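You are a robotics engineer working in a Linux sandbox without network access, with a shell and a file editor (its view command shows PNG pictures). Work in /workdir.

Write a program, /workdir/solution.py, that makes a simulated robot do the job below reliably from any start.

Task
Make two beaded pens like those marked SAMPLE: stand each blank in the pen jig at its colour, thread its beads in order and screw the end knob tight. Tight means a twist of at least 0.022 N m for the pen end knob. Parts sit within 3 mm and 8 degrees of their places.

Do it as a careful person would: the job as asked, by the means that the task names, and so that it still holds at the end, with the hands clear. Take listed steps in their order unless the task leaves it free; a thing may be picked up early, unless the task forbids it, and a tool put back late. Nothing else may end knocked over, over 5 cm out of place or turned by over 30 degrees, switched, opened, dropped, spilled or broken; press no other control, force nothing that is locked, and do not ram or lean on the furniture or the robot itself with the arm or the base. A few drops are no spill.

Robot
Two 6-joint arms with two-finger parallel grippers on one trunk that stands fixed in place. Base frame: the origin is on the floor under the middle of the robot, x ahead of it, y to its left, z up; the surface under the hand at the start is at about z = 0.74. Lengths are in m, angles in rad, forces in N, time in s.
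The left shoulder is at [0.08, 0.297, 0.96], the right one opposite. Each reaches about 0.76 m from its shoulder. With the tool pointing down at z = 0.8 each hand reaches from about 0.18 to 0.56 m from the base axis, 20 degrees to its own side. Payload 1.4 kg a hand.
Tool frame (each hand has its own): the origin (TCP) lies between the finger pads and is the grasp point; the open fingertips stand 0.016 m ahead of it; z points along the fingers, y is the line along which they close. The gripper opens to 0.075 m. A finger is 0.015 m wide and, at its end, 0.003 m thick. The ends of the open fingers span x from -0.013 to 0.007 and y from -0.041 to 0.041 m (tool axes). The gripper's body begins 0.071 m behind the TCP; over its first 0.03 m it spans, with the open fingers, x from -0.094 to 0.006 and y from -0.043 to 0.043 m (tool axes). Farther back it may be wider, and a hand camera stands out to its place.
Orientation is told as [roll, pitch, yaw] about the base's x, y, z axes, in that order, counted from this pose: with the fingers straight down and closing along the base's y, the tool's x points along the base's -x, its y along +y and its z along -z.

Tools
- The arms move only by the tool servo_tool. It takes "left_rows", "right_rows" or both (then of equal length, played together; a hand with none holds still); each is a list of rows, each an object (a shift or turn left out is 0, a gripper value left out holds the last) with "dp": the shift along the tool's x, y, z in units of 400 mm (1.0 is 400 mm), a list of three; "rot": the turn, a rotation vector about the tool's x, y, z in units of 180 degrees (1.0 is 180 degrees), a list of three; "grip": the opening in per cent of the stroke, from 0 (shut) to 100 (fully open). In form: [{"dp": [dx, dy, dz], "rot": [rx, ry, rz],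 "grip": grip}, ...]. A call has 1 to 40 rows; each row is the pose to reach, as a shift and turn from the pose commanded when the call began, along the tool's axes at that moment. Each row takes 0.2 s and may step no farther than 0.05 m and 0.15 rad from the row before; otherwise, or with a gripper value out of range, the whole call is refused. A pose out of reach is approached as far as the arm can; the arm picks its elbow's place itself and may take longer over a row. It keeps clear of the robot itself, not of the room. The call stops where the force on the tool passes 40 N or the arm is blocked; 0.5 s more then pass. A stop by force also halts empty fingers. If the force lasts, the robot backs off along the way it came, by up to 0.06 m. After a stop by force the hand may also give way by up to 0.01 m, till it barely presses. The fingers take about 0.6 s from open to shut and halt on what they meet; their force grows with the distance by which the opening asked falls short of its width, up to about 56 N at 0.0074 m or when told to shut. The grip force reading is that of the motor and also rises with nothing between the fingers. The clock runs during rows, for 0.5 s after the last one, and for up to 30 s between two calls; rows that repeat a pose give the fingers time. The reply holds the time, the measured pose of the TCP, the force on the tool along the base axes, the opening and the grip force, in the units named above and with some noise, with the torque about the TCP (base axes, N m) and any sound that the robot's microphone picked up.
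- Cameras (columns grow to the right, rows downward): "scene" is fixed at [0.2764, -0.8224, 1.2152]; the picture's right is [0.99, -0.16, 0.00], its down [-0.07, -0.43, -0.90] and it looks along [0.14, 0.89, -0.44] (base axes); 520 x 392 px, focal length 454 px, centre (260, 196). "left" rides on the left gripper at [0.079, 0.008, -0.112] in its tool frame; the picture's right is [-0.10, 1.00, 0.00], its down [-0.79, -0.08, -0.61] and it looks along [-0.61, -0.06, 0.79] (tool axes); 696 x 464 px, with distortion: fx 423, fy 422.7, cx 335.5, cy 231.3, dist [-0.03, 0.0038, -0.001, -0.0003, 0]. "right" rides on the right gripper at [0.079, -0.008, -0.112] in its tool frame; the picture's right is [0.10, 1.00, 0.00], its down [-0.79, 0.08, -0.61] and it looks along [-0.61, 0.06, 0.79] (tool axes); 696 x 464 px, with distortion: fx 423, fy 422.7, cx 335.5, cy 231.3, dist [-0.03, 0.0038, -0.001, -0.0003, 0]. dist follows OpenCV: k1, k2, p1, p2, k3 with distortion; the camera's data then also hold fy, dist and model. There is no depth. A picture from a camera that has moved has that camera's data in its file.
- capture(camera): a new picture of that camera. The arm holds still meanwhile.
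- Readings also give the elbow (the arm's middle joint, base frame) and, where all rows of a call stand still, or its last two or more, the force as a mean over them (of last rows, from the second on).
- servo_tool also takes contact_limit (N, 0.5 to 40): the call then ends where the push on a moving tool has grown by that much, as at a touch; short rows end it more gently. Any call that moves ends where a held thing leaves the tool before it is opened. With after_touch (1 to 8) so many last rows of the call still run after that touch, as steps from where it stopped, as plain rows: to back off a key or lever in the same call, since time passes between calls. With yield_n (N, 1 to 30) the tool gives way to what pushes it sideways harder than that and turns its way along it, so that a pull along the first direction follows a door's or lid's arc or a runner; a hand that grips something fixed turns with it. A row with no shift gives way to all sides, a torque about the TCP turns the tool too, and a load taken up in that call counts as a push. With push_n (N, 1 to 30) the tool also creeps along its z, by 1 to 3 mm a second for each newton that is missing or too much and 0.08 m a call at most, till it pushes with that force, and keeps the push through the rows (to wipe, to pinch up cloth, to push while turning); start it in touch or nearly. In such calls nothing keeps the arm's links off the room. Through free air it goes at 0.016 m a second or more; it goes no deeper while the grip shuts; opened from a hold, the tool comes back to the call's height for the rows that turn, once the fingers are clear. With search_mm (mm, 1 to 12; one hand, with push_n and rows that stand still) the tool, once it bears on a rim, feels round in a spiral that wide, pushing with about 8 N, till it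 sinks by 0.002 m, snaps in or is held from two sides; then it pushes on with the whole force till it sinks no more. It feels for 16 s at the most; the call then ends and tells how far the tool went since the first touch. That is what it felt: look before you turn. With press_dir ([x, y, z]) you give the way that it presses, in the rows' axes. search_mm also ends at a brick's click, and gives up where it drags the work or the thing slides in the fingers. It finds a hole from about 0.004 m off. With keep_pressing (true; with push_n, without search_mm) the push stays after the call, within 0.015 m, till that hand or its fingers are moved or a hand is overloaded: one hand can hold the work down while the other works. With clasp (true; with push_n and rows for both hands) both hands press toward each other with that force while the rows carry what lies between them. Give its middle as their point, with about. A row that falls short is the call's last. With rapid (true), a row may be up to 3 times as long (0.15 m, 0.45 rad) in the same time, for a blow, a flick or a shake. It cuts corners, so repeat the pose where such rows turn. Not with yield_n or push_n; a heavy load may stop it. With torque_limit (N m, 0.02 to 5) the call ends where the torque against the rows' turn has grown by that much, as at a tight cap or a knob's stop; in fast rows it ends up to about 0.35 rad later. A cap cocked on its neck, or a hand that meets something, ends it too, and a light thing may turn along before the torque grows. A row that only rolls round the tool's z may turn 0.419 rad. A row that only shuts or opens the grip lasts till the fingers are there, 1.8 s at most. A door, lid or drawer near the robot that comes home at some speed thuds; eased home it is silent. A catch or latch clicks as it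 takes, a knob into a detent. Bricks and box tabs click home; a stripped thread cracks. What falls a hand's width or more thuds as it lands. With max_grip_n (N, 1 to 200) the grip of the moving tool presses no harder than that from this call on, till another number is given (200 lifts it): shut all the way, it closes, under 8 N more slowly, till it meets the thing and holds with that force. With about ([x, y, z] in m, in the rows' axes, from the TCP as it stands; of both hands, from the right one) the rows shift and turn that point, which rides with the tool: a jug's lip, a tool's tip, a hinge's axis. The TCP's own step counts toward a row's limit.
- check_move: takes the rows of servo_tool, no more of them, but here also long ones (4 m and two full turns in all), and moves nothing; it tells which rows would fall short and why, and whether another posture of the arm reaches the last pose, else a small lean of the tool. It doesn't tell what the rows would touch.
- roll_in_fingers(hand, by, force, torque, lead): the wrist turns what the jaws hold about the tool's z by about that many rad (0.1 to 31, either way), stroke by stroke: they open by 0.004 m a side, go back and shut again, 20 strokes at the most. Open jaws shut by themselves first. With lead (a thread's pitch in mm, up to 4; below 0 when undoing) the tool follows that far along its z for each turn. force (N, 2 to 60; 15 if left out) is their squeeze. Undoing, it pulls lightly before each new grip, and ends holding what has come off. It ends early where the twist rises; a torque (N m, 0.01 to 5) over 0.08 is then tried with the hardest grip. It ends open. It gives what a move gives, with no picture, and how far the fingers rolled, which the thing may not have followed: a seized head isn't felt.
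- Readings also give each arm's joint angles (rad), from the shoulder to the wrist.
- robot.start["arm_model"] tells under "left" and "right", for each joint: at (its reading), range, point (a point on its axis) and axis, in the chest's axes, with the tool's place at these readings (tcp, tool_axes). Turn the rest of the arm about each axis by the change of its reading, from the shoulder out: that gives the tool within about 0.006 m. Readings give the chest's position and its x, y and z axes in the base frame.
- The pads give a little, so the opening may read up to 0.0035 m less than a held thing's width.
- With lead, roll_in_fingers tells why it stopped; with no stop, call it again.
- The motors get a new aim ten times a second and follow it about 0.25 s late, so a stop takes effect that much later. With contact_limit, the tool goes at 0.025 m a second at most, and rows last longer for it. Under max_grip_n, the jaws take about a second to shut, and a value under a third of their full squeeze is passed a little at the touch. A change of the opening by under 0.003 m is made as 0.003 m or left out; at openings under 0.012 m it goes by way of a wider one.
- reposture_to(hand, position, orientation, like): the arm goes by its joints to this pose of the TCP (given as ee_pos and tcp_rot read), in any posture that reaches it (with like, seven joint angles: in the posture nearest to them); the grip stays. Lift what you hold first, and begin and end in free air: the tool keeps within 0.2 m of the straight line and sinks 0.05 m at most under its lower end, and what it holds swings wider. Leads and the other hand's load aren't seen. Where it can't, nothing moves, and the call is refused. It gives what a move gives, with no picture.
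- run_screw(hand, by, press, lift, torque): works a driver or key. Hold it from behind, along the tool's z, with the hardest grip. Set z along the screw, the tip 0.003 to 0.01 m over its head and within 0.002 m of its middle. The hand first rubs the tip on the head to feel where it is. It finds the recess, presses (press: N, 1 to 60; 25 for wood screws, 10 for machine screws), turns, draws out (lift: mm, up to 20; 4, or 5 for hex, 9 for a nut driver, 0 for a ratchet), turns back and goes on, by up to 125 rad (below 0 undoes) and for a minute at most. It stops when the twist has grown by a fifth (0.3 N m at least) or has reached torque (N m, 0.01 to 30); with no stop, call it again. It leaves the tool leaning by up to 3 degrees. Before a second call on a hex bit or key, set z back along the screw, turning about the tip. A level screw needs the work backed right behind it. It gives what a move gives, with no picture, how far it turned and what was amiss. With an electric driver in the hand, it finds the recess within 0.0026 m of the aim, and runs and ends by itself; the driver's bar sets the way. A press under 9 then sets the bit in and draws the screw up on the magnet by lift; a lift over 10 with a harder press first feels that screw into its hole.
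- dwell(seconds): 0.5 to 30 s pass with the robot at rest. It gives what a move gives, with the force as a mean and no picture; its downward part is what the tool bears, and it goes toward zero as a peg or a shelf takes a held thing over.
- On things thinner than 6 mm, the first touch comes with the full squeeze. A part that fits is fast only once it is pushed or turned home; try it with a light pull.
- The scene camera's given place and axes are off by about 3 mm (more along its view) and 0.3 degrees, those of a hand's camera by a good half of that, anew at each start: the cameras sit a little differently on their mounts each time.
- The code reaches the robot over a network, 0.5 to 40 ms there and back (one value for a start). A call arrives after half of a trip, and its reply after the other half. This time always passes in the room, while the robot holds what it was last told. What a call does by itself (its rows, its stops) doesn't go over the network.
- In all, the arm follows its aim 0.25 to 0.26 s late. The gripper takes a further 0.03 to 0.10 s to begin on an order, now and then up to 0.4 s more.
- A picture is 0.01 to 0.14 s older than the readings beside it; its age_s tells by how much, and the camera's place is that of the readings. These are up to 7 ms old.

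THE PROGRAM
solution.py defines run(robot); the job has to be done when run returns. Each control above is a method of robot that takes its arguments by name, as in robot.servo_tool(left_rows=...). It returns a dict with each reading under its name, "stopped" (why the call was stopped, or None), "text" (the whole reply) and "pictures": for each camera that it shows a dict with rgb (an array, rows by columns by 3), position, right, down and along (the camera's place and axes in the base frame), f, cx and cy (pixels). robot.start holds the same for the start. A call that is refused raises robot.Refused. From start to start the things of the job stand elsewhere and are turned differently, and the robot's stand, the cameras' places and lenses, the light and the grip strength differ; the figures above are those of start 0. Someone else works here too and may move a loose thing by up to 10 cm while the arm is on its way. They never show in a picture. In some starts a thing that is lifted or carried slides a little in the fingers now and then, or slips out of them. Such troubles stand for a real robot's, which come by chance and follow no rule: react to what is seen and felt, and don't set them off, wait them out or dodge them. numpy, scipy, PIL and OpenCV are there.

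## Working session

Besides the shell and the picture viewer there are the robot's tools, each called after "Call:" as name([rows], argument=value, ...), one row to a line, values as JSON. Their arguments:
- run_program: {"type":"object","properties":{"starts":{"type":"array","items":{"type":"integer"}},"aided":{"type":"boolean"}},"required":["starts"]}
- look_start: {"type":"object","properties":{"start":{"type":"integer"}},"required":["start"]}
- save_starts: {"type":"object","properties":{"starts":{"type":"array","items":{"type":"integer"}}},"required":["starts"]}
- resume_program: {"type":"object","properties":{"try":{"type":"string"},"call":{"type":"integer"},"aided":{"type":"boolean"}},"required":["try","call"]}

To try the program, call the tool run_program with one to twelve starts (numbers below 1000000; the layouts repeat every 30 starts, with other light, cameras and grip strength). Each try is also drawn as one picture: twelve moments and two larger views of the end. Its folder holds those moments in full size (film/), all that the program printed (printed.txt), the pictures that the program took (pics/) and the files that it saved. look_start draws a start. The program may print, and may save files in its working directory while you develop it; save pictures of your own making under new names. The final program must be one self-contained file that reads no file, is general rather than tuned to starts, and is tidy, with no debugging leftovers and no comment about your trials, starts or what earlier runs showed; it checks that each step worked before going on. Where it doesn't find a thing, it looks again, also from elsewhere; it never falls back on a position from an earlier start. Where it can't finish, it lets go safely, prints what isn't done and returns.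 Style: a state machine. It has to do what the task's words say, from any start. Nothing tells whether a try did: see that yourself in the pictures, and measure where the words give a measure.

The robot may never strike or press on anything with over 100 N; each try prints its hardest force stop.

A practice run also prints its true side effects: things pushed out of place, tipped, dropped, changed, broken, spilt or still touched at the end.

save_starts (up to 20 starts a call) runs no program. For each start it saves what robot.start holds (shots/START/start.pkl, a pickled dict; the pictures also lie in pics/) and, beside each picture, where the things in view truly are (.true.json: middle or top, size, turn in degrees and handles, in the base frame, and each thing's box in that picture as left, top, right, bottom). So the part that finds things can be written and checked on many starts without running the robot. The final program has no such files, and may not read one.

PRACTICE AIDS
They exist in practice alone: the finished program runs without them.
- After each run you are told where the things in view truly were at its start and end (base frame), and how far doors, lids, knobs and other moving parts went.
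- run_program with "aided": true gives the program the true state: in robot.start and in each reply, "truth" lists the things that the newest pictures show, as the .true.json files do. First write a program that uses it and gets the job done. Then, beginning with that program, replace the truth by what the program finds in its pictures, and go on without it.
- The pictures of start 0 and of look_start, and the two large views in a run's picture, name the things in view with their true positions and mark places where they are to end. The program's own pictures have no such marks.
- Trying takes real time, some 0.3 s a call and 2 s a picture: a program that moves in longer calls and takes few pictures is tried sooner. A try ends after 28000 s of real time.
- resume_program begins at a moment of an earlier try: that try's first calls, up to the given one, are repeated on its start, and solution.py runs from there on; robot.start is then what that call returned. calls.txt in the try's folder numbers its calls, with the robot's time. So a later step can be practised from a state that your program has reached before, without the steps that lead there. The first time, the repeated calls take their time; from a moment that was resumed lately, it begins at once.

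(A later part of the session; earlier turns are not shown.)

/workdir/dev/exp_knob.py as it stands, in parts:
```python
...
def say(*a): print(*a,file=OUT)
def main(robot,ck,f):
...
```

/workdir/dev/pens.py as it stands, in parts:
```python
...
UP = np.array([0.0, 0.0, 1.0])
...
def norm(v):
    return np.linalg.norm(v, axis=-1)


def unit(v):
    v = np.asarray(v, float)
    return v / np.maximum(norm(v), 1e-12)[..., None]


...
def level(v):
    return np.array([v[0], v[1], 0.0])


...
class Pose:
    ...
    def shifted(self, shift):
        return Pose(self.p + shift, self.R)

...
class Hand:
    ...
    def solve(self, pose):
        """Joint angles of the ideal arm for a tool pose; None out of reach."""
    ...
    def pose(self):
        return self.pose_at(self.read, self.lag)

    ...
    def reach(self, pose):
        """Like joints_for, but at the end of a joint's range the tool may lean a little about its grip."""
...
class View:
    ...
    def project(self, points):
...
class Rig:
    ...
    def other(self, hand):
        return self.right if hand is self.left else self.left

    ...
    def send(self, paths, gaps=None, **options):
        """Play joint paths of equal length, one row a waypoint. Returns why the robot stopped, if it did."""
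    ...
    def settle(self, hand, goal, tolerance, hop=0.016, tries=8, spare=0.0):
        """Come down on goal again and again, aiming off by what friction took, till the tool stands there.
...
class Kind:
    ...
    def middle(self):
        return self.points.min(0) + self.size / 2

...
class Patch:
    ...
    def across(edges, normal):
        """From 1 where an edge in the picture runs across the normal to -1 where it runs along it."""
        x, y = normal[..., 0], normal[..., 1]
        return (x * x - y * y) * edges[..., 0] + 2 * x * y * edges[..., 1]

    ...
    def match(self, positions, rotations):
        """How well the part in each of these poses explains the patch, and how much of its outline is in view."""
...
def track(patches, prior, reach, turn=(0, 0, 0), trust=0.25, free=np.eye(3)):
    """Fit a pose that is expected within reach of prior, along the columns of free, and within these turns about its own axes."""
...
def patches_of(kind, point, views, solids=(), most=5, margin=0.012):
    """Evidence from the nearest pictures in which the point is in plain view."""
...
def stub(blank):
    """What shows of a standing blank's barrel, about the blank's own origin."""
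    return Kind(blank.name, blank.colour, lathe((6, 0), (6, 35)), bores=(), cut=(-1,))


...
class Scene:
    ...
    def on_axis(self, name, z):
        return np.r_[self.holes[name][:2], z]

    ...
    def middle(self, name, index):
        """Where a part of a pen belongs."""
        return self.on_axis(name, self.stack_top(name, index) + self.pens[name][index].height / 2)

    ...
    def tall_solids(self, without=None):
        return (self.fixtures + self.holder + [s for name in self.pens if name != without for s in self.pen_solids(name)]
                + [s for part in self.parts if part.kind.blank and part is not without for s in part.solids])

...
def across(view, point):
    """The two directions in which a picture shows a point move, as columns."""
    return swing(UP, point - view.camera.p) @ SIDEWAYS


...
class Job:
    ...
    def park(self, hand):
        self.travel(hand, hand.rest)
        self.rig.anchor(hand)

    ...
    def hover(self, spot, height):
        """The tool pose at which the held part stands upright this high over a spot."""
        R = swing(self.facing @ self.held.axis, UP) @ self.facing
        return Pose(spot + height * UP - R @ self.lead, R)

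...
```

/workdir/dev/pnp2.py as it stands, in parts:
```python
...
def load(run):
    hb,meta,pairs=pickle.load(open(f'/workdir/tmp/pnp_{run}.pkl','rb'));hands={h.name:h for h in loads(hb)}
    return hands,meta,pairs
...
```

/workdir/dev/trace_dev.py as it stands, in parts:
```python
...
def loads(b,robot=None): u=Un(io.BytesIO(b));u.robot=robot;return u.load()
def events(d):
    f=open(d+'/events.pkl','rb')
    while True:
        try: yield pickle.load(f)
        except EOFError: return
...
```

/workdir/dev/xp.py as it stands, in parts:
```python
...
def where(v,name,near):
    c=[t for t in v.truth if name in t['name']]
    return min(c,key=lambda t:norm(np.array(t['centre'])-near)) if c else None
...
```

```bash
cd /workdir; cat > dev/sk2.py <<'EOF'
import sys,glob;sys.path.insert(0,'/workdir/dev')
from trace_dev import *
def cases(*pats):
    for run in sorted(sum([glob.glob(f'/workdir/runs/{a}*') for a in pats],[])):
        cks=sorted(glob.glob(run+'/ck/*_review.pkl'),key=lambda f:int(f.split('/')[-1].split('_')[0]))
        for call,state,name,b,r in events(run):
            if name=='find_skew':
                f=[f for f in cks if int(f.split('/')[-1].split('_')[0])<call][-1]
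                job,_=loads(open(f,'rb').read());a,k=loads(b)
                yield os.path.basename(run),call,job,next(x for x in a if isinstance(x,list) and isinstance(x[0],View))
def truth_of(job,views):
    h=job.scene.holes[job.name];T={}
    for v in views:
        for t in v.truth:
            c=np.array(t['centre'])
            if norm(c[:2]-h[:2])<.016 and .82<c[2]<.925: T[t['name'],round(c[2],2)]=c
    P=np.array(sorted(T.values(),key=lambda c:c[2]))
    if len(P)!=7: return None
    best=None
    for i,j in ((0,6),(0,5),(0,4)):
        d=P[:,:2]-(P[i,:2]+(P[:,2:]-P[i,2])/(P[j,2]-P[i,2])*(P[j,:2]-P[i,:2]))
        if best is None: best=d
    return best[1:6]*1e3
def crop(v,p,h=.05,n=300):
    a=unit(p-v.camera.p);r=unit(np.cross(a,UP));d=np.cross(a,r)
    g=np.stack(np.meshgrid(np.linspace(-h*.6,h*.6,int(n*.6)),np.linspace(-h,h,n)),-1)
    return cv2.remap(v.rgb[...,::-1].copy(),v.project(p+g[...,:1]*r+g[...,1:]*d).astype(np.float32),None,cv2.INTER_CUBIC)
if __name__=='__main__':
    rows=[]
    for run,call,job,views in cases('083_start15[1235]'):
        if (run[-3:],call) in(('151',958),('153',944),('155',1030),('152',1063)):
            rows.append(np.hstack([crop(v,job.scene.on_axis(job.name,.875)) for v in views]))
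    cv2.imwrite('/workdir/tmp/a.png',np.vstack([np.hstack(rows[:2]),np.hstack(rows[2:])]))
EOF
rm -f tmp/a.png; python dev/sk2.py; sed -n '/== 741/,/== 786/p' runs/083_start152/log.txt | grep -E "follow_held|find_tip" | tail -5 | cut -c1-130
```

```text
   760 find_tip q0.03 d[-0.4 -0.1  0. ] at[498.4 -55.  910. ] foot[-0.9 -0.2  3.2]
   760 find_tip q0.18 d[7.5 1.8 0. ] at[506.4 -53.  910. ] foot[-8.9 -2.1  3.2]
   765 follow_held n2 q1.49 seen0.68 loc[ 4.   0.  13.1] tilt0.2 e[1.9 0.4 0.4] T0
   765 find_tip q-0.02 d[ 1.4 -0.7  0. ] at[500.2 -55.5 910. ] foot[-1.4  0.9  5.7]
   765 find_tip q0.06 d[-5.3  1.   0. ] at[493.6 -53.8 910. ] foot[ 5.2 -0.8  5.7]
```

View /workdir/tmp/a.png

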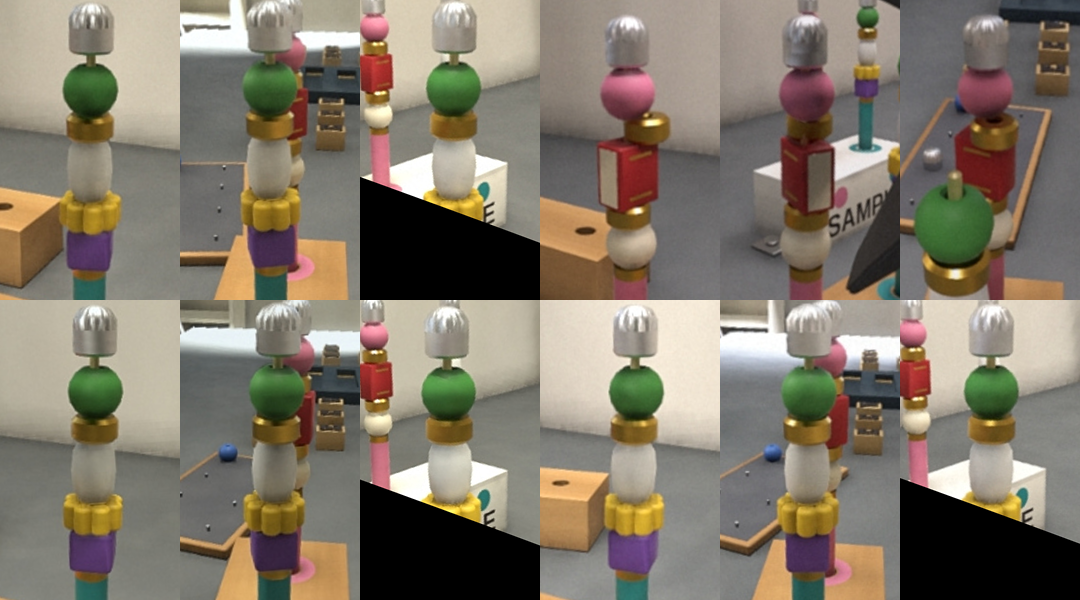

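```bash
cd /workdir; sed -n '/== 741/,/== 786/p' runs/083_start152/log.txt | grep -v register | cut -c1-120 | head -24
cat > tmp/q3.py <<'EOF'
import re,glob
n=bad=0
for f in sorted(glob.glob('/workdir/runs/083*/log.txt')):
    for blk in re.split(r'\n== ',open(f).read()):
        if 'start_knob' in blk.split('\n')[0]:
            qs={}
            for c,q in re.findall(r'(\d+) find_tip q(-?[\d.]+)',blk): qs[c]=max(qs.get(c,-9),float(q))
            print(f[-11:-8],list(qs.values()),end='; ')
EOF
python tmp/q3.py
cat > dev/sk3.py <<'EOF'
import sys;sys.path.insert(0,'/workdir/dev')
from sk2 import *
def measure(job,view):
    sc,name=job.scene,job.name;kinds=[stub(BLANKS[name])]+sc.pens[name]
    pts=[sc.on_axis(name,STANDING)]+[sc.middle(name,i) for i in range(6)]
    side=unit(np.cross(pts[3]-view.camera.p,UP));out=[]
    for kind,p in zip(kinds,pts):
        own=patches_of(kind,p,[view],sc.tall_solids(name),margin=.014)
        if not own: out.append((p[2]+kind.middle[2],np.nan,0,0));continue
        f=track(own,Pose(p,NO_TURN),.01,(0,0,1.0*kind.square),.06,across(view,p))
        out.append((p[2]+kind.middle[2],side@(f.pose.p-p)*1e3,f.quality,f.seen))
    return side,np.array(out)
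if __name__=='__main__':
    D=[]
    for run,call,job,views in cases('078','079','080','082','083'):
        D.append((run,call,job.name,truth_of(job,views),[measure(job,v) for v in views]))
    pickle.dump(D,open('/workdir/tmp/sk3.pkl','wb'));print(len(D))
EOF
time python dev/sk3.py
```

```text
== 741 start_knob ('pink', 5) t865 real855
   748 settle n2 miss[-1.1  1.3 -2.1]
   750 follow_held n2 q1.60 seen0.68 loc[ 4.   0.  13.3] tilt0.4 e[2.  0.6 1. ] T1
   750 find_tip q0.87 d[ 2.5  0.2 -0. ] at[498.8 -54.8 910. ] foot[-3.6  1.6 10.2]
   758 settle n8 miss[-1.2 -0.3 -1.5]
   760 follow_held n2 q1.49 seen0.68 loc[ 4.   0.  13.3] tilt0.3 e[ 1.6 -0.1  0.9] T1
   760 find_tip q0.03 d[-0.4 -0.1  0. ] at[498.4 -55.  910. ] foot[-0.9 -0.2  3.2]
   760 find_tip q0.18 d[7.5 1.8 0. ] at[506.4 -53.  910. ] foot[-8.9 -2.1  3.2]
   763 settle n3 miss[0.  0.2 0.8]
   765 follow_held n2 q1.49 seen0.68 loc[ 4.   0.  13.1] tilt0.2 e[1.9 0.4 0.4] T0
   765 find_tip q-0.02 d[ 1.4 -0.7  0. ] at[500.2 -55.5 910. ] foot[-1.4  0.9  5.7]
   765 find_tip q0.06 d[-5.3  1.   0. ] at[493.6 -53.8 910. ] foot[ 5.2 -0.8  5.7]
== 776 test_knob ('pink', 5) t904 real930
   778 find_marks pink ball q1.45 seen1.00 d[ 0.1  0.2 -0.4] at[499.5 -56.3 895.1] foot[-0.1 -0.2 12.4]
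   783 find_marks pink ball q1.42 seen1.00 d[-0.  -0.1  0.1] at[497.3 -53.8 906.2] foot[ 0.1 -0.2 12.2]
   783 find_marks pink ball q1.47 seen1.00 d[ 2.9 -1.9  9.2] at[502.4 -58.2 904.3] foot[-5.   4.1 14.2]
== 786 review ('pink', 6) t914 real959
150 [1.29, 1.27, 1.4]; 150 [1.26, 1.12, 1.28]; 151 [1.38, 1.38, 1.39, 1.24]; 151 [1.18, 1.16, 1.18, 1.16]; 152 [0.87, 0.18, 0.06]; 152 [1.15, 1.28]; 153 [1.2, 1.3, 1.31, 1.06]; 153 [1.22, 1.4, 1.39]; 154 [1.28, 1.0, 1.06, 1.17, 1.02, 0.97]; 155 [1.31, 1.2, 1.15, 0.13, 0.1, 0.09, 0.09, 0.03]; 155 [1.31, 1.38, 1.32, 1.39, 1.15, 1.39, 1.38]; 156 [1.43, 1.25, 1.41, 1.36, 1.35, 1.34, 1.35]; 156 [1.45, 1.34, 1.11, 1.46, 1.39]; 177 [1.3, 1.32, 1.31, 1.28, 1.24, 1.23]; 177 [1.46, 1.5, 1.4, 1.46]; 55
real	0m50.613s
user	0m49.186s
sys	0m1.377s
```

```bash
cd /workdir; cat > tmp/q4.py <<'EOF'
import sys;sys.path.insert(0,'dev')
from sk2 import *
ims=[]
for run,want in(('083_start152',(750,760,765)),('083_start155',None)):
    seen=set();n=0
    for call,state,name,b,r in events('runs/'+run):
        if name=='find_tip' and state=='start_knob' and call not in seen:
            seen.add(call);a,k=loads(b);p,q=loads(r);n+=1
            if (want and call in want) or (not want and n in(1,3,4)):
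                v=a[2][-1];im=crop(v,a[1],.022,300)
                cv2.putText(im,f'{call} q{q:.2f}',(2,14),0,.5,(0,255,255),1);cv2.circle(im,(90,150),2,(0,0,255),-1);ims.append(im)
cv2.imwrite('tmp/a.png',np.hstack(ims))
EOF
rm -f tmp/a.png; python tmp/q4.py
cat > tmp/q5.py <<'EOF'
import pickle,numpy as np
np.set_printoptions(precision=1,suppress=True,linewidth=200)
D=pickle.load(open('/workdir/tmp/sk3.pkl','rb'))
for nm in('pink','teal'):
    Q=np.array([o[:,2] for d in D if d[2]==nm for s,o in d[4]]);print(nm,'q pct10/50',np.percentile(Q,10,axis=0),np.percentile(Q,50,axis=0))
    E=[]
    for d in D:
        if d[2]==nm and d[3] is not None and abs(d[3]).max()<1.6:
            for s,o in d[4]:
                k=np.isfinite(o[:,1])&(o[:,2]>.55)
                if k.sum()<5: continue
                z,x=o[:,0],o[:,1];best=min((np.minimum(abs(x-(x[i]+(z-z[i])/(z[j]-z[i])*(x[j]-x[i])))[k],1.5).sum(),i,j) for i in np.where(k)[0] for j in np.where(k)[0] if j>i+1)
                _,i,j=best;r=x-(x[i]+(z-z[i])/(z[j]-z[i])*(x[j]-x[i]));E.append(np.where(k,abs(r),np.nan))
    print(len(E),np.nanpercentile(E,[50,90,97,100],axis=0))
EOF
python tmp/q5.py
```

```text
pink q pct10/50 [0.  0.  0.  0.  0.8 1.1 0.7] [0.  0.9 0.7 1.1 1.  1.5 1.1]
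35 [[0.  0.1 0.3 0.3 0.5 0.1 0. ]
 [0.4 0.6 0.9 2.3 0.9 0.6 0.8]
 [0.9 0.8 1.  2.9 1.  0.7 2.8]
 [1.1 0.8 1.1 3.5 1.1 1.3 3. ]]
teal q pct10/50 [0.  0.  0.  0.3 1.  1.4 0.5] [0.  0.8 1.1 0.6 1.1 1.6 0.9]
33 [[ 0.1  0.2  0.1  0.2  0.2  0.1  0. ]
 [ 1.   0.8  0.2  0.6  0.5  0.4  4.5]
 [ 1.4  1.5  0.5  0.7  1.   0.6  8. ]
 [ 1.7  2.   1.1  0.7  1.2  0.6 13.2]]
```

View /workdir/tmp/a.png

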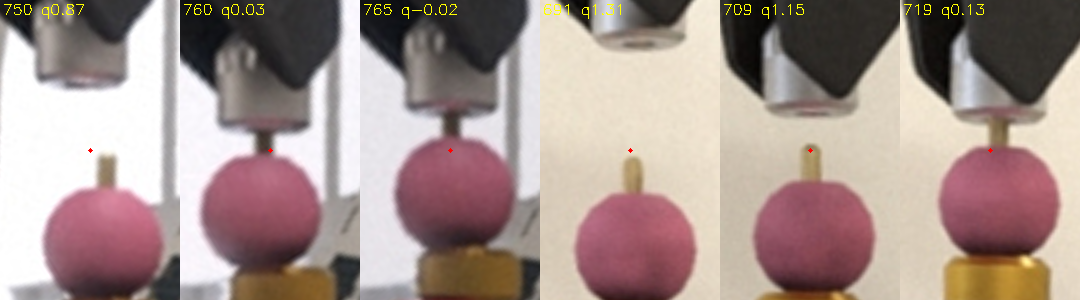

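```bash
cd /workdir; awk '$1>=747 && $1<=770' runs/083_start152/moves.txt | sed 's/dq.*gap/ /' | cut -c1-85; echo; awk '$1>=706 && $1<=719' runs/083_start155/moves.txt | sed 's/dq.*gap/ /' | cut -c1-85; sed -n '/ 69[0-9] follow_held/,/ 719 find_tip/p' runs/083_start155/log.txt | grep -v register | cut -c1-110 | tail -7
```

```text
747 l 4 t873.5 grip [493.7 -57.8 931.6] lag [-1.7 -2.9 -3.1]  13.3 F [3.5, -6.2, 1.5]
748 l 4 t874.9 grip [494.4 -53.6 932.6] lag [-1.8 -0.4 -4.5]  13.3 F [1.9, -5.0, 0.7]
751 l 4 t877.2 grip [497.2 -57.  933.1] lag [-0.6 -2.   3. ]  13.3 F [0.4, -0.9, 1.7]
752 l 4 t878.5 grip [495.6 -53.7 923.2] lag [-2.2  0.4 -3.7]  13.3 F [5.4, -11.0, 1.4
753 l 4 t879.9 grip [496.7 -55.1 928. ] lag [-2.3  0.7 -2.1]  13.3 F [1.6, -2.9, 0.5]
754 l 4 t881.2 grip [498.2 -56.7 931.5] lag [-1.1 -0.8  1.8]  13.3 F [0.2, -2.6, 1.7]
755 l 4 t882.5 grip [497.8 -56.2 927.2] lag [-1.1 -0.7 -0.5]  13.3 F [2.3, -2.7, 1.3]
756 l 4 t883.8 grip [496.7 -55.3 921.4] lag [-1.9 -0.1 -6.2]  13.3 F [0.3, -1.3, 1.7]
757 l 4 t885.1 grip [496.8 -55.7 928.5] lag [-2.4 -0.7 -2.1]  13.3 F [1.0, -1.0, 1.1]
758 l 4 t886.5 grip [496.7 -55.5 925.6] lag [-2.7 -0.4 -4.3]  13.3 F [4.7, -7.5, 0.0]
761 l 4 t888.6 grip [496.6 -55.5 927.1] lag [-1.2 -0.4 -3.1]  13.3 F [2.8, -5.9, 1.3]
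762 l 4 t889.9 grip [496.9 -55.7 924.3] lag [-1.7 -0.7 -5.9]  13.3 F [4.3, -4.2, 0.5]
763 l 4 t891.2 grip [498.  -54.9 928. ] lag [-0.9  0.2 -4.5]  13.3 F [-3.3, 5.4, -1.9
766 l 1 t892.7 grip [498.2 -54.8 927.4] lag [-0.7  0.1 -4.2]  13.3 F [1.8, -2.4, 1.0]
767 l 1 t893.4 grip [498.2 -54.9 926.4] lag [-0.6  0.  -4.3]  13.3 F [0.6, -2.3, -0.2
768 l 1 t894.1 grip [497.9 -54.5 925.7] lag [-0.9  0.4 -4. ]  13.3 F [2.1, -3.0, 0.0]
769 l 1 t894.9 grip [498.2 -54.8 925.7] lag [-0.7  0.1 -3.1]  13.3 F [1.5, -2.3, -0.1
770 l 1 t895.6 grip [498.1 -54.7 925.2] lag [-0.7  0.2 -2.7]  13.3 F [4.2, -5.8, 1.9]

706 r 4 t839.3 grip [496.8 -56.9 921.1] lag [-1.2 -0.1 -0.7]  13.2 F [-4.2, -1.2, -1.
707 r 4 t840.6 grip [498.2 -56.7 922.9] lag [ 0.  -0.2  0.5]  13.2 F [5.8, 2.1, 1.8] 
710 r 4 t842.5 grip [496.6 -57.5 924.9] lag [-0.8 -0.7 -0.2]  13.2 F [9.4, 3.6, 2.8] 
711 r 4 t843.9 grip [498.1 -56.4 926.3] lag [ 0.4 -0.9  3.5]  13.2 F [6.0, 0.1, 2.5] 
712 r 4 t845.2 grip [496.8 -56.9 919.7] lag [-0.7 -0.4  0.2]  13.2 F [2.9, 1.0, 1.3] 
713 r 4 t846.5 grip [497.4 -57.4 918.6] lag [-0.3 -1.  -2.1]  13.2 F [3.3, 1.0, 0.7] 
714 r 4 t847.9 grip [496.8 -57.3 919.8] lag [-1.2 -0.9 -2.7]  13.2 F [4.9, 0.9, 0.6] 
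715 r 4 t849.2 grip [497.  -57.2 922.1] lag [-1.3 -1.1 -1.5]  13.2 F [3.0, 0.4, 0.8] 
716 r 4 t850.5 grip [497.2 -57.1 924.9] lag [-1.4 -0.9  1.3]  13.2 F [0.9, 1.2, 0.9] 
717 r 4 t851.8 grip [497.  -57.2 921.9] lag [-1.7 -1.2 -0.3]  13.2 F [1.6, 0.4, 1.0] 
   701 find_tip q1.20 d[ 1.1 -1.9  0. ] at[497.5 -56.7 908.4] foot[-1.5  1.9  4.4]
   707 settle n6 miss[0.6 0.  0.6]
   709 follow_held n2 q1.80 seen0.57 loc[ 1.7  0.  10.4] tilt0.0 e[ 2.1  0.3 -0.3] T1
   709 find_tip q1.15 d[-0.  -0.1  0. ] at[497.5 -56.8 908.4] foot[ 0.6 -0.   5.5]
   717 settle n8 miss[-0.6 -0.5 -0.2]
   719 follow_held n2 q1.82 seen0.56 loc[ 2.   0.1 10.5] tilt0.1 e[ 1.9  0.7 -0.4] T2
   719 find_tip q0.13 d[-0.5  1.6  0. ] at[497.  -55.2 908.4] foot[-0.1 -2.3  4.4]
```

```bash
cd /workdir; cat > tmp/q6.py <<'EOF'
import re,glob,numpy as np
def vec(s): return np.array(s.split(),float)
A=[];first=[]
for f in sorted(glob.glob('/workdir/runs/083*/log.txt')):
    M={}
    for l in open(f.replace('log.txt','moves.txt')):
        m=re.match(r'(\d+) (\w) (\d+) \S+ grip \[(.*?)\] lag \[(.*?)\]',l);M[int(m[1])]=(m[2],int(m[3]),vec(m[4]),vec(m[5]))
    for blk in re.split(r'\n== ',open(f).read()):
        if 'start_knob' in blk.split('\n')[0]:
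            S=re.findall(r'(\d+) settle n(\d+) miss\[(.*?)\]',blk)[1:];zs=[];lat=[];lag=[]
            for c,n,m in S:
                c,n=int(c),int(n);goal=M[c][2]-vec(m);d=np.array([M[k][2]-goal for k in range(c-n+1,c+1) if k in M]);zs+=list(d[:,2]);lat+=list(np.hypot(*d[:,:2].T));lag+=[M[k][3][2] for k in range(c-n+1,c+1) if k in M];first.append(d[0,2])
            print(f[-11:-8],M[c][0],'rounds',len(S),'n',len(zs),'min%.1f'%min(zs),'lat%.1f'%lat[int(np.argmin(zs))],'lag %.1f..%.1f'%(min(lag),max(lag)));A+=zs
print(np.percentile(A,[1,5,25,50,75,95]).round(1),np.percentile(first,[0,25,50,75,100]).round(1))
EOF
python tmp/q6.py; sed -n '/def sweep/,/def settle/p' src/30*; sed -n '/def send/,/def playable\|def allows/p' src/30* | head -50
```

```text
150 r rounds 2 n 12 min-3.6 lat0.4 lag -2.4..2.4
150 r rounds 2 n 11 min-0.7 lat0.1 lag 1.1..4.0
151 r rounds 3 n 16 min-1.4 lat0.8 lag -2.0..5.0
151 r rounds 3 n 17 min-2.5 lat1.0 lag -0.2..2.9
152 l rounds 2 n 11 min-5.7 lat1.2 lag -6.2..3.0
152 r rounds 1 n 6 min-1.5 lat1.0 lag -2.5..0.9
153 r rounds 3 n 20 min-2.6 lat0.4 lag -1.4..4.2
153 r rounds 2 n 11 min-2.4 lat1.7 lag -1.7..3.3
154 r rounds 5 n 32 min-2.7 lat0.8 lag -4.4..2.3
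155 r rounds 7 n 45 min-3.5 lat0.7 lag -2.7..3.5
155 r rounds 6 n 35 min-3.0 lat1.2 lag -3.3..2.3
156 r rounds 6 n 34 min-2.9 lat1.1 lag -2.1..3.6
156 r rounds 4 n 15 min-2.4 lat1.3 lag -0.4..3.1
177 r rounds 5 n 31 min-2.4 lat1.3 lag -2.2..3.5
177 r rounds 3 n 18 min-2.2 lat0.9 lag -0.7..2.2
[-3.4 -2.4 -0.5  0.7  2.2  4.4] [-1.4  2.2  3.4  4.5  6. ]
    def sweep(hand, start, end, step=0.035):
        """Waypoints on the straight joint path, each within a row's reach of the one before."""
        count = 1
        while True:
            path = list(np.linspace(start, end, count + 1))
            tools = [hand.chain(q)[0] for q in path]
            excess = max(max(norm(b.p - a.p) / step, norm(rot_log(a.R.T @ b.R)) / 0.135)
                         for a, b in zip(tools, tools[1:]))
            if excess <= 1:
                return path[1:]
            count = max(count + 1, int(count * excess))

    def move_together(self, targets, gaps=None):
        paths = {hand: self.sweep(hand, hand.told, q) for hand, q in targets.items()}
        length = max(map(len, paths.values()))
        return self.send({hand: list(np.linspace(hand.told, q, length + 1)[1:]) for hand, q in targets.items()}, gaps)

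    def route(self, hand, goal, space, gap, berth, detours):
        """Corners of a joint path to goal that keeps clear of the solids and a berth from the other arm; None if there is none.

        With detours, so many random poses near both ends are tried as well, and the way may be narrower."""
        other = self.other(hand)
        theirs = other.spheres(other.told, other.gap, loaded=True)

        def room(q):
            spheres = hand.spheres(q, gap, loaded=True)
            return min(space.clearance(spheres), separation(spheres, theirs) - berth)

        ends = [(hand.pose_at(q), room(q)) for q in (hand.told, goal)]
        margin = 0.012 if detours else 0.02

        def free(a, b):
            for q in self.sweep(hand, a, b, 0.008):
                tcp = hand.pose_at(q).p
                if room(q) < min(margin, *(left - MM + 10 * margin * norm(tcp - end.p) for end, left in ends)):
                    return False
            return True

        corners = [hand.told, goal, hand.rest, hand.solve(Pose(np.array([0.4, 0.25 * hand.side, 1.05]), attitude(0, 0.8)))]
        poses = [end.shifted(rise * UP - back * unit(level(end.p - hand.base)))
                 for (end, _), rise, back in itertools.product(ends, (0, 0.05, 0.12, 0.23), (0, 0.06, 0.14)) if rise + back]
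        poses += [Pose(end.p + 0.06 * noise[:3] + 0.03 * UP, end.R @ rot_exp(0.15 * noise[3:]))
                  for end, _ in ends for noise in np.random.default_rng(0).normal(size=(detours, 6))]
        corners += [q for q in map(hand.joints_for, poses) if q is not None and room(q) > 0.008]
        places = np.array([np.r_[hand.pose_at(q).p, 0.1 * q] for q in corners])
        cost = cdist(places, places) + 0.05
        checked = set()
        while True:
            before = shortest_path(cost, indices=0, return_predecessors=True)[1]
            if before[1] < 0:
                return None
            way = [1]
            while way[0]:
                way.insert(0, before[way[0]])
            legs = [leg for leg in zip(way, way[1:]) if leg not in checked]
            blocked = next((leg for leg in legs if not free(corners[leg[0]], corners[leg[1]]) or checked.add(leg)), None)
            if blocked is None:
                return [corners[k] for k in way[1:]]
            cost[blocked] = cost[blocked[::-1]] = np.inf

    def travel(self, hand, goal, space, gap=None, detours=60):
        """Take a hand to goal on a free way that the robot's guard allows. False if there is none."""
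        for count, berth in itertools.product(sorted({0, detours}), (0.008, 0.04)):
            corners = self.route(hand, goal, space, max(hand.gap, gap or 0), berth, count) or []
            path = [q for start, end in zip([hand.told] + corners, corners) for q in self.sweep(hand, start, end) + [end]]
            if path and self.allows(hand, path):
                stopped = self.send({hand: path}, {hand: gap})
                if stopped:
                    raise Setback(f'the {hand.name} hand was stopped: {stopped}')
                return True
        return False

    def line(self, hand, start, end, step):
        """Joint waypoints that take the tool straight from one pose to another."""
        count = max(1, math.ceil(max(norm(end.p - start.p) / step, norm(rot_log(start.R.T @ end.R)) / 0.1)))
        return [hand.reach(start.toward(end, t)) for t in np.linspace(0, 1, count + 1)[1:]]

    def glide(self, hand, *poses, step=0.01, **options):
        path = []
        for start, end in zip((hand.aim,) + poses, poses):
            path += self.line(hand, start, end, step)
        return self.send({hand: path}, **options)

    def settle(self, hand, goal, tolerance, hop=0.016, tries=8, spare=0.0):
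    def send(self, paths, gaps=None, **options):
        """Play joint paths of equal length, one row a waypoint. Returns why the robot stopped, if it did."""
        for first in range(0, max(map(len, paths.values())), 40):
            pieces = {hand: path[first:first + 40] for hand, path in paths.items()}
            rows = collections.ChainMap(*(self.rows(hand, piece, (gaps or {}).get(hand)) for hand, piece in pieces.items()))
            self.note(self.robot.servo_tool(**rows, **options))
            short = [hand for hand in pieces if self.short_rows(hand, self.reply)]
            why = self.reply['stopped'] or short and 'it fell short'
            for hand, piece in pieces.items():
                hand.adrift |= bool(why)
                if hand in short or why and 'measured' in why:
                    hand.told = hand.read.copy()
                else:
                    hand.told = self.progress(hand, [hand.told] + piece) if why else piece[-1].copy()
            if why:
                return why
        return None

    def anchor(self, hand):
        """Command the pose at which a hand in free air is meant to be, so that later rows count from a known pose."""
        if hand.adrift:
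            pose = hand.chain(hand.told)[0]
            angles = Rotation.from_matrix(pose.R @ FINGERS_DOWN).as_euler('xyz')
            with contextlib.suppress(self.robot.Refused):
                self.note(self.robot.reposture_to(hand=hand.name, position=pose.p.tolist(), orientation=angles.tolist(),
                                                  like=list(self.reply[f'{hand.name}_joint angles'])))
                hand.adrift = False

    @staticmethod
    def progress(hand, path):
        """The point of a joint path at which a stopped hand stands."""
        fine = np.concatenate([np.linspace(a, b, 25) for a, b in zip(path, path[1:])])
        here = hand.chain(hand.read)[0].p
        return min(fine, key=lambda q: norm(hand.chain(q)[0].p - here) + 0.01 * norm(q - hand.read))

    @staticmethod
    def sweep(hand, start, end, step=0.035):
        """Waypoints on the straight joint path, each within a row's reach of the one before."""
        count = 1
        while True:
            path = list(np.linspace(start, end, count + 1))
            tools = [hand.chain(q)[0] for q in path]
            excess = max(max(norm(b.p - a.p) / step, norm(rot_log(a.R.T @ b.R)) / 0.135)
                         for a, b in zip(tools, tools[1:]))
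            if excess <= 1:
                return path[1:]
            count = max(count + 1, int(count * excess))

    def move_together(self, targets, gaps=None):
        paths = {hand: self.sweep(hand, hand.told, q) for hand, q in targets.items()}
```

```bash
cd /workdir; ls runs/083_start155/ck runs/083_start152/ck | grep start_knob; cat > dev/knob7.py <<'EOF'
import sys;sys.path.insert(0,'/workdir/dev')
import exp_knob
from exp_knob import *
def trial(self,tip,height,gain,tol):
    rig,hand=self.rig,self.hand;c=rig.robot.calls
    rig.settle(hand,self.hover(tip,height),tol,spare=.003)
    m0=self.foot-tip;aim=hand.aim;log=[m0]
    for _ in range(25):
        miss=self.foot-tip
        if miss[2]<.001: break
        aim=aim.shifted(-gain*level(miss)-MM*UP);rig.send({hand:[hand.reach(aim)]});log.append(self.foot-tip)
    last=[m for m in log if m[2]>.0022];last=last[-1] if last else log[0]
    return np.array([norm(m0[:2]),norm(last[:2]),norm(log[-1][:2]),(rig.robot.calls-c)*MM])*1e3
def make(ck,variants,n=6):
  def f(self):
    rig,hand=self.rig,self.hand
    tip=self.scene.on_axis(self.name,TIP);self.park(rig.other(hand));self.go(hand,self.hover(tip,.028));R={v:[] for v in variants};rnd=np.random.default_rng(0)
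    for k in range(n):
        t=tip+.012*UP+np.r_[rnd.normal(size=2)*.0015,0]
        for v in variants: R[v].append(trial(self,t,*v))
    for v in variants: A=np.array(R[v]);say(hand.name,v,'start/last/end/calls',np.round(A.mean(0),2).tolist(),'end',np.sort(A[:,2]))
  return lambda robot: exp_knob.main(robot,'/workdir/runs/'+ck,f)
EOF
cat > solution.py <<'EOF'
import sys;sys.path.insert(0,'/workdir/dev')
import knob7
run=knob7.make('083_start152/ck/741_start_knob.pkl',[(.0048,0,.0004),(.008,0,.0004),(.008,.4,.0004),(.008,.8,.0004),(.009,.6,.0008)],8)
EOF
python -c "import solution"
```

```text
1088_start_knob.pkl
741_start_knob.pkl
683_start_knob.pkl
947_start_knob.pkl
```

Call:
resume_program(try="083_start152", call=741, aided=true)

```text
start 152: the program ran to its end; ended at 1424 s after 570 calls; force stops 0; side effects: pen end0 is still touched; picture: runs/084_start152/film.png
truly, at the start (base frame, m): pink pen blank middle [0.625, 0.035, 0.827], turned -98.0 degrees; cream ball bead middle [0.554, -0.321, 0.748], turned 37.0 degrees; gold spacer bead middle [0.435, -0.388, 0.752], turned 98.0 degrees; red book bead middle [0.491, 0.168, 0.759], turned -96.0 degrees; gold spacer bead middle [0.539, -0.193, 0.744], turned -177.0 degrees; pink ball bead middle [0.415, -0.002, 0.748], turned -96.0 degrees; teal pen blank middle [0.633, 0.094, 0.827], turned -98.0 degrees; purple cube bead middle [0.515, 0.106, 0.752], turned 38.0 degrees; yellow daisy bead middle [0.495, -0.497, 0.745], turned 49.0 degrees; white barrel bead middle [0.365, -0.292, 0.758], turned 70.0 degrees; gold spacer bead middle [0.368, -0.339, 0.752], turned -131.0 degrees; green ball bead middle [0.48, 0.076, 0.756], turned -96.0 degrees; pen end knob middle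 [0.496, 0.213, 0.756], turned -96.0 degrees; pen end knob middle [0.438, 0.127, 0.756], turned -96.0 degrees; letter r block middle [0.453, 0.405, 0.752], turned -85.0 degrees; letter l block middle [0.453, 0.345, 0.752], turned -94.0 degrees
truly, at the end (base frame, m): pink pen blank middle [0.497, -0.055, 0.828], turned -101.0 degrees; cream ball bead middle [0.497, -0.055, 0.842], turned 70.0 degrees; gold spacer bead middle [0.498, -0.056, 0.884], turned 137.0 degrees; red book bead middle [0.497, -0.056, 0.869], turned -129.0 degrees; gold spacer bead middle [0.497, -0.055, 0.854], turned -167.0 degrees; pink ball bead middle [0.497, -0.055, 0.896], turned -106.0 degrees; teal pen blank middle [0.497, -0.124, 0.828], turned -101.0 degrees; purple cube bead middle [0.497, -0.124, 0.841], turned 11.0 degrees; yellow daisy bead middle [0.497, -0.124, 0.854], turned 90.0 degrees; white barrel bead middle [0.497, -0.124, 0.869], turned 90.0 degrees; gold spacer bead middle [0.496, -0.124, 0.884], turned -140.0 degrees; green ball bead middle [0.496, -0.124, 0.896], turned -121.0 degrees; pen end knob middle [0.493, -0.056, 0.923], turned -62.0 degrees; pen end knob middle [0.438, 0.127, 0.756], turned -96.0 degrees; pen blank holder middle [0.626, 0.062, 0.76], turned -98.0 degrees; orange cube bead middle [0.399, -0.361, 0.755], turned -52.0 degrees
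left (0.0048, 0, 0.0004) start/last/end/calls [0.47, 0.6, 0.73, 12.12] end [0.3 0.4 0.6 0.7 0.7 0.7 0.7 1.7]
left (0.008, 0, 0.0004) start/last/end/calls [0.58, 0.84, 0.46, 16.12] end [0.1 0.2 0.3 0.3 0.5 0.6 0.7 0.9]
left (0.008, 0.4, 0.0004) start/last/end/calls [0.42, 0.77, 0.76, 14.25] end [0.4 0.5 0.6 0.6 0.8 0.8 1.2 1.2]
left (0.008, 0.8, 0.0004) start/last/end/calls [0.88, 0.65, 0.56, 15.38] end [0.3 0.3 0.4 0.6 0.6 0.6 0.8 0.8]
left (0.009, 0.6, 0.0008) start/last/end/calls [0.56, 0.89, 0.74, 13.12] end [0.3 0.4 0.4 0.5 0.9 1.  1.2 1.2]

SUM calls 1311 t 1423 real 406 pens {'pink': 5, 'teal': 5} tight set() setbacks []
```

```bash
cd /workdir; cat > tmp/q7.py <<'EOF'
import pickle,numpy as np,itertools
from numpy.linalg import norm
np.set_printoptions(precision=1,suppress=True,linewidth=200)
D=pickle.load(open('/workdir/tmp/sk3.pkl','rb'))
def resid(z,x,w,cap):
    z=(z-z.mean())*1e3
    S,O=np.meshgrid(np.linspace(-.06,.06,25),np.arange(-8,8,.1));r=x-(O[...,None]+S[...,None]*z)
    cost=(w*np.log1p((r/cap)**2)).sum(2)+(S/.04)**2*.5
    return r.reshape(-1,len(z))[cost.argmin()]
for cap in(.7,1.2):
  N=[];J=[]
  for run,call,nm,T,V in D:
    rows=[]
    for s,o in V:
        k=np.isfinite(o[:,1])&(o[:,2]>.55)
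        if k.sum()<4 or not k[4:6].all(): continue
        r=np.full(7,np.nan);r[k]=resid(o[k,0],o[k,1],np.ones(k.sum()),cap);rows.append((s[:2],r))
    if T is None or len(rows)<2: print('skip',run,call,T is None,len(rows));continue
    S=np.array([a for a,b in rows]);R=np.array([b for a,b in rows])[:,4:6]
    d=np.linalg.solve(S.T@S+.1*np.eye(2),S.T@R).T;t=T[3:5]
    m=norm(d,axis=1);tm=norm(t,axis=1)
    (J if tm.max()>1.9 else N).append((m.max(),tm.max(),m.argmax()==tm.argmax(),norm(d[tm.argmax()]-t[tm.argmax()]),len(rows)))
  N=np.array(N);J=np.array(J);print(cap,'normal',np.sort(N[:,0])[-10:],'med%.1f'%np.median(N[:,0]),'n2',(N[:,4]<3).sum(),len(N));print(J.T)
EOF
python tmp/q7.py
```

```text
0.7 normal [0.7 0.7 0.8 0.8 0.8 0.9 0.9 1.  1.1 1.3] med0.5 n2 18 34
[[4.7 4.  3.3 1.  3.2 2.3 1.2 1.7 4.8 4.1 4.7 3.8 3.  1.8 3.7 4.2 4.2 4.6 4.4 4.6 5.3]
 [5.8 4.2 4.3 2.6 3.4 2.5 2.  2.1 5.8 4.7 5.8 4.6 3.4 2.9 4.6 5.7 5.8 5.3 5.8 6.1 6.1]
 [1.  1.  1.  1.  1.  1.  1.  1.  1.  1.  1.  1.  1.  1.  1.  1.  1.  1.  1.  1.  1. ]
 [1.6 0.4 1.  1.6 0.5 0.6 1.1 0.7 1.5 0.9 1.7 0.8 0.8 1.2 1.2 2.1 2.  0.8 1.5 1.6 1.8]
 [3.  3.  3.  3.  3.  3.  3.  3.  3.  3.  3.  3.  3.  2.  2.  2.  2.  2.  2.  2.  2. ]]
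1.2 normal [0.7 0.7 0.8 0.9 0.9 0.9 1.  1.  1.  1.3] med0.5 n2 18 34
[[4.6 4.  3.2 1.3 3.1 2.1 1.3 1.6 4.6 4.  4.5 3.7 2.9 1.8 3.7 4.2 4.2 4.5 4.4 4.5 5.2]
 [5.8 4.2 4.3 2.6 3.4 2.5 2.  2.1 5.8 4.7 5.8 4.6 3.4 2.9 4.6 5.7 5.8 5.3 5.8 6.1 6.1]
 [1.  1.  1.  1.  1.  1.  1.  1.  1.  1.  1.  1.  1.  1.  1.  1.  1.  1.  1.  1.  1. ]
 [1.6 0.4 1.2 1.4 0.6 0.8 0.8 0.7 1.6 0.8 1.8 0.9 0.8 1.3 1.2 2.1 2.1 0.9 1.5 1.8 1.7]
 [3.  3.  3.  3.  3.  3.  3.  3.  3.  3.  3.  3.  3.  2.  2.  2.  2.  2.  2.  2.  2. ]]
```

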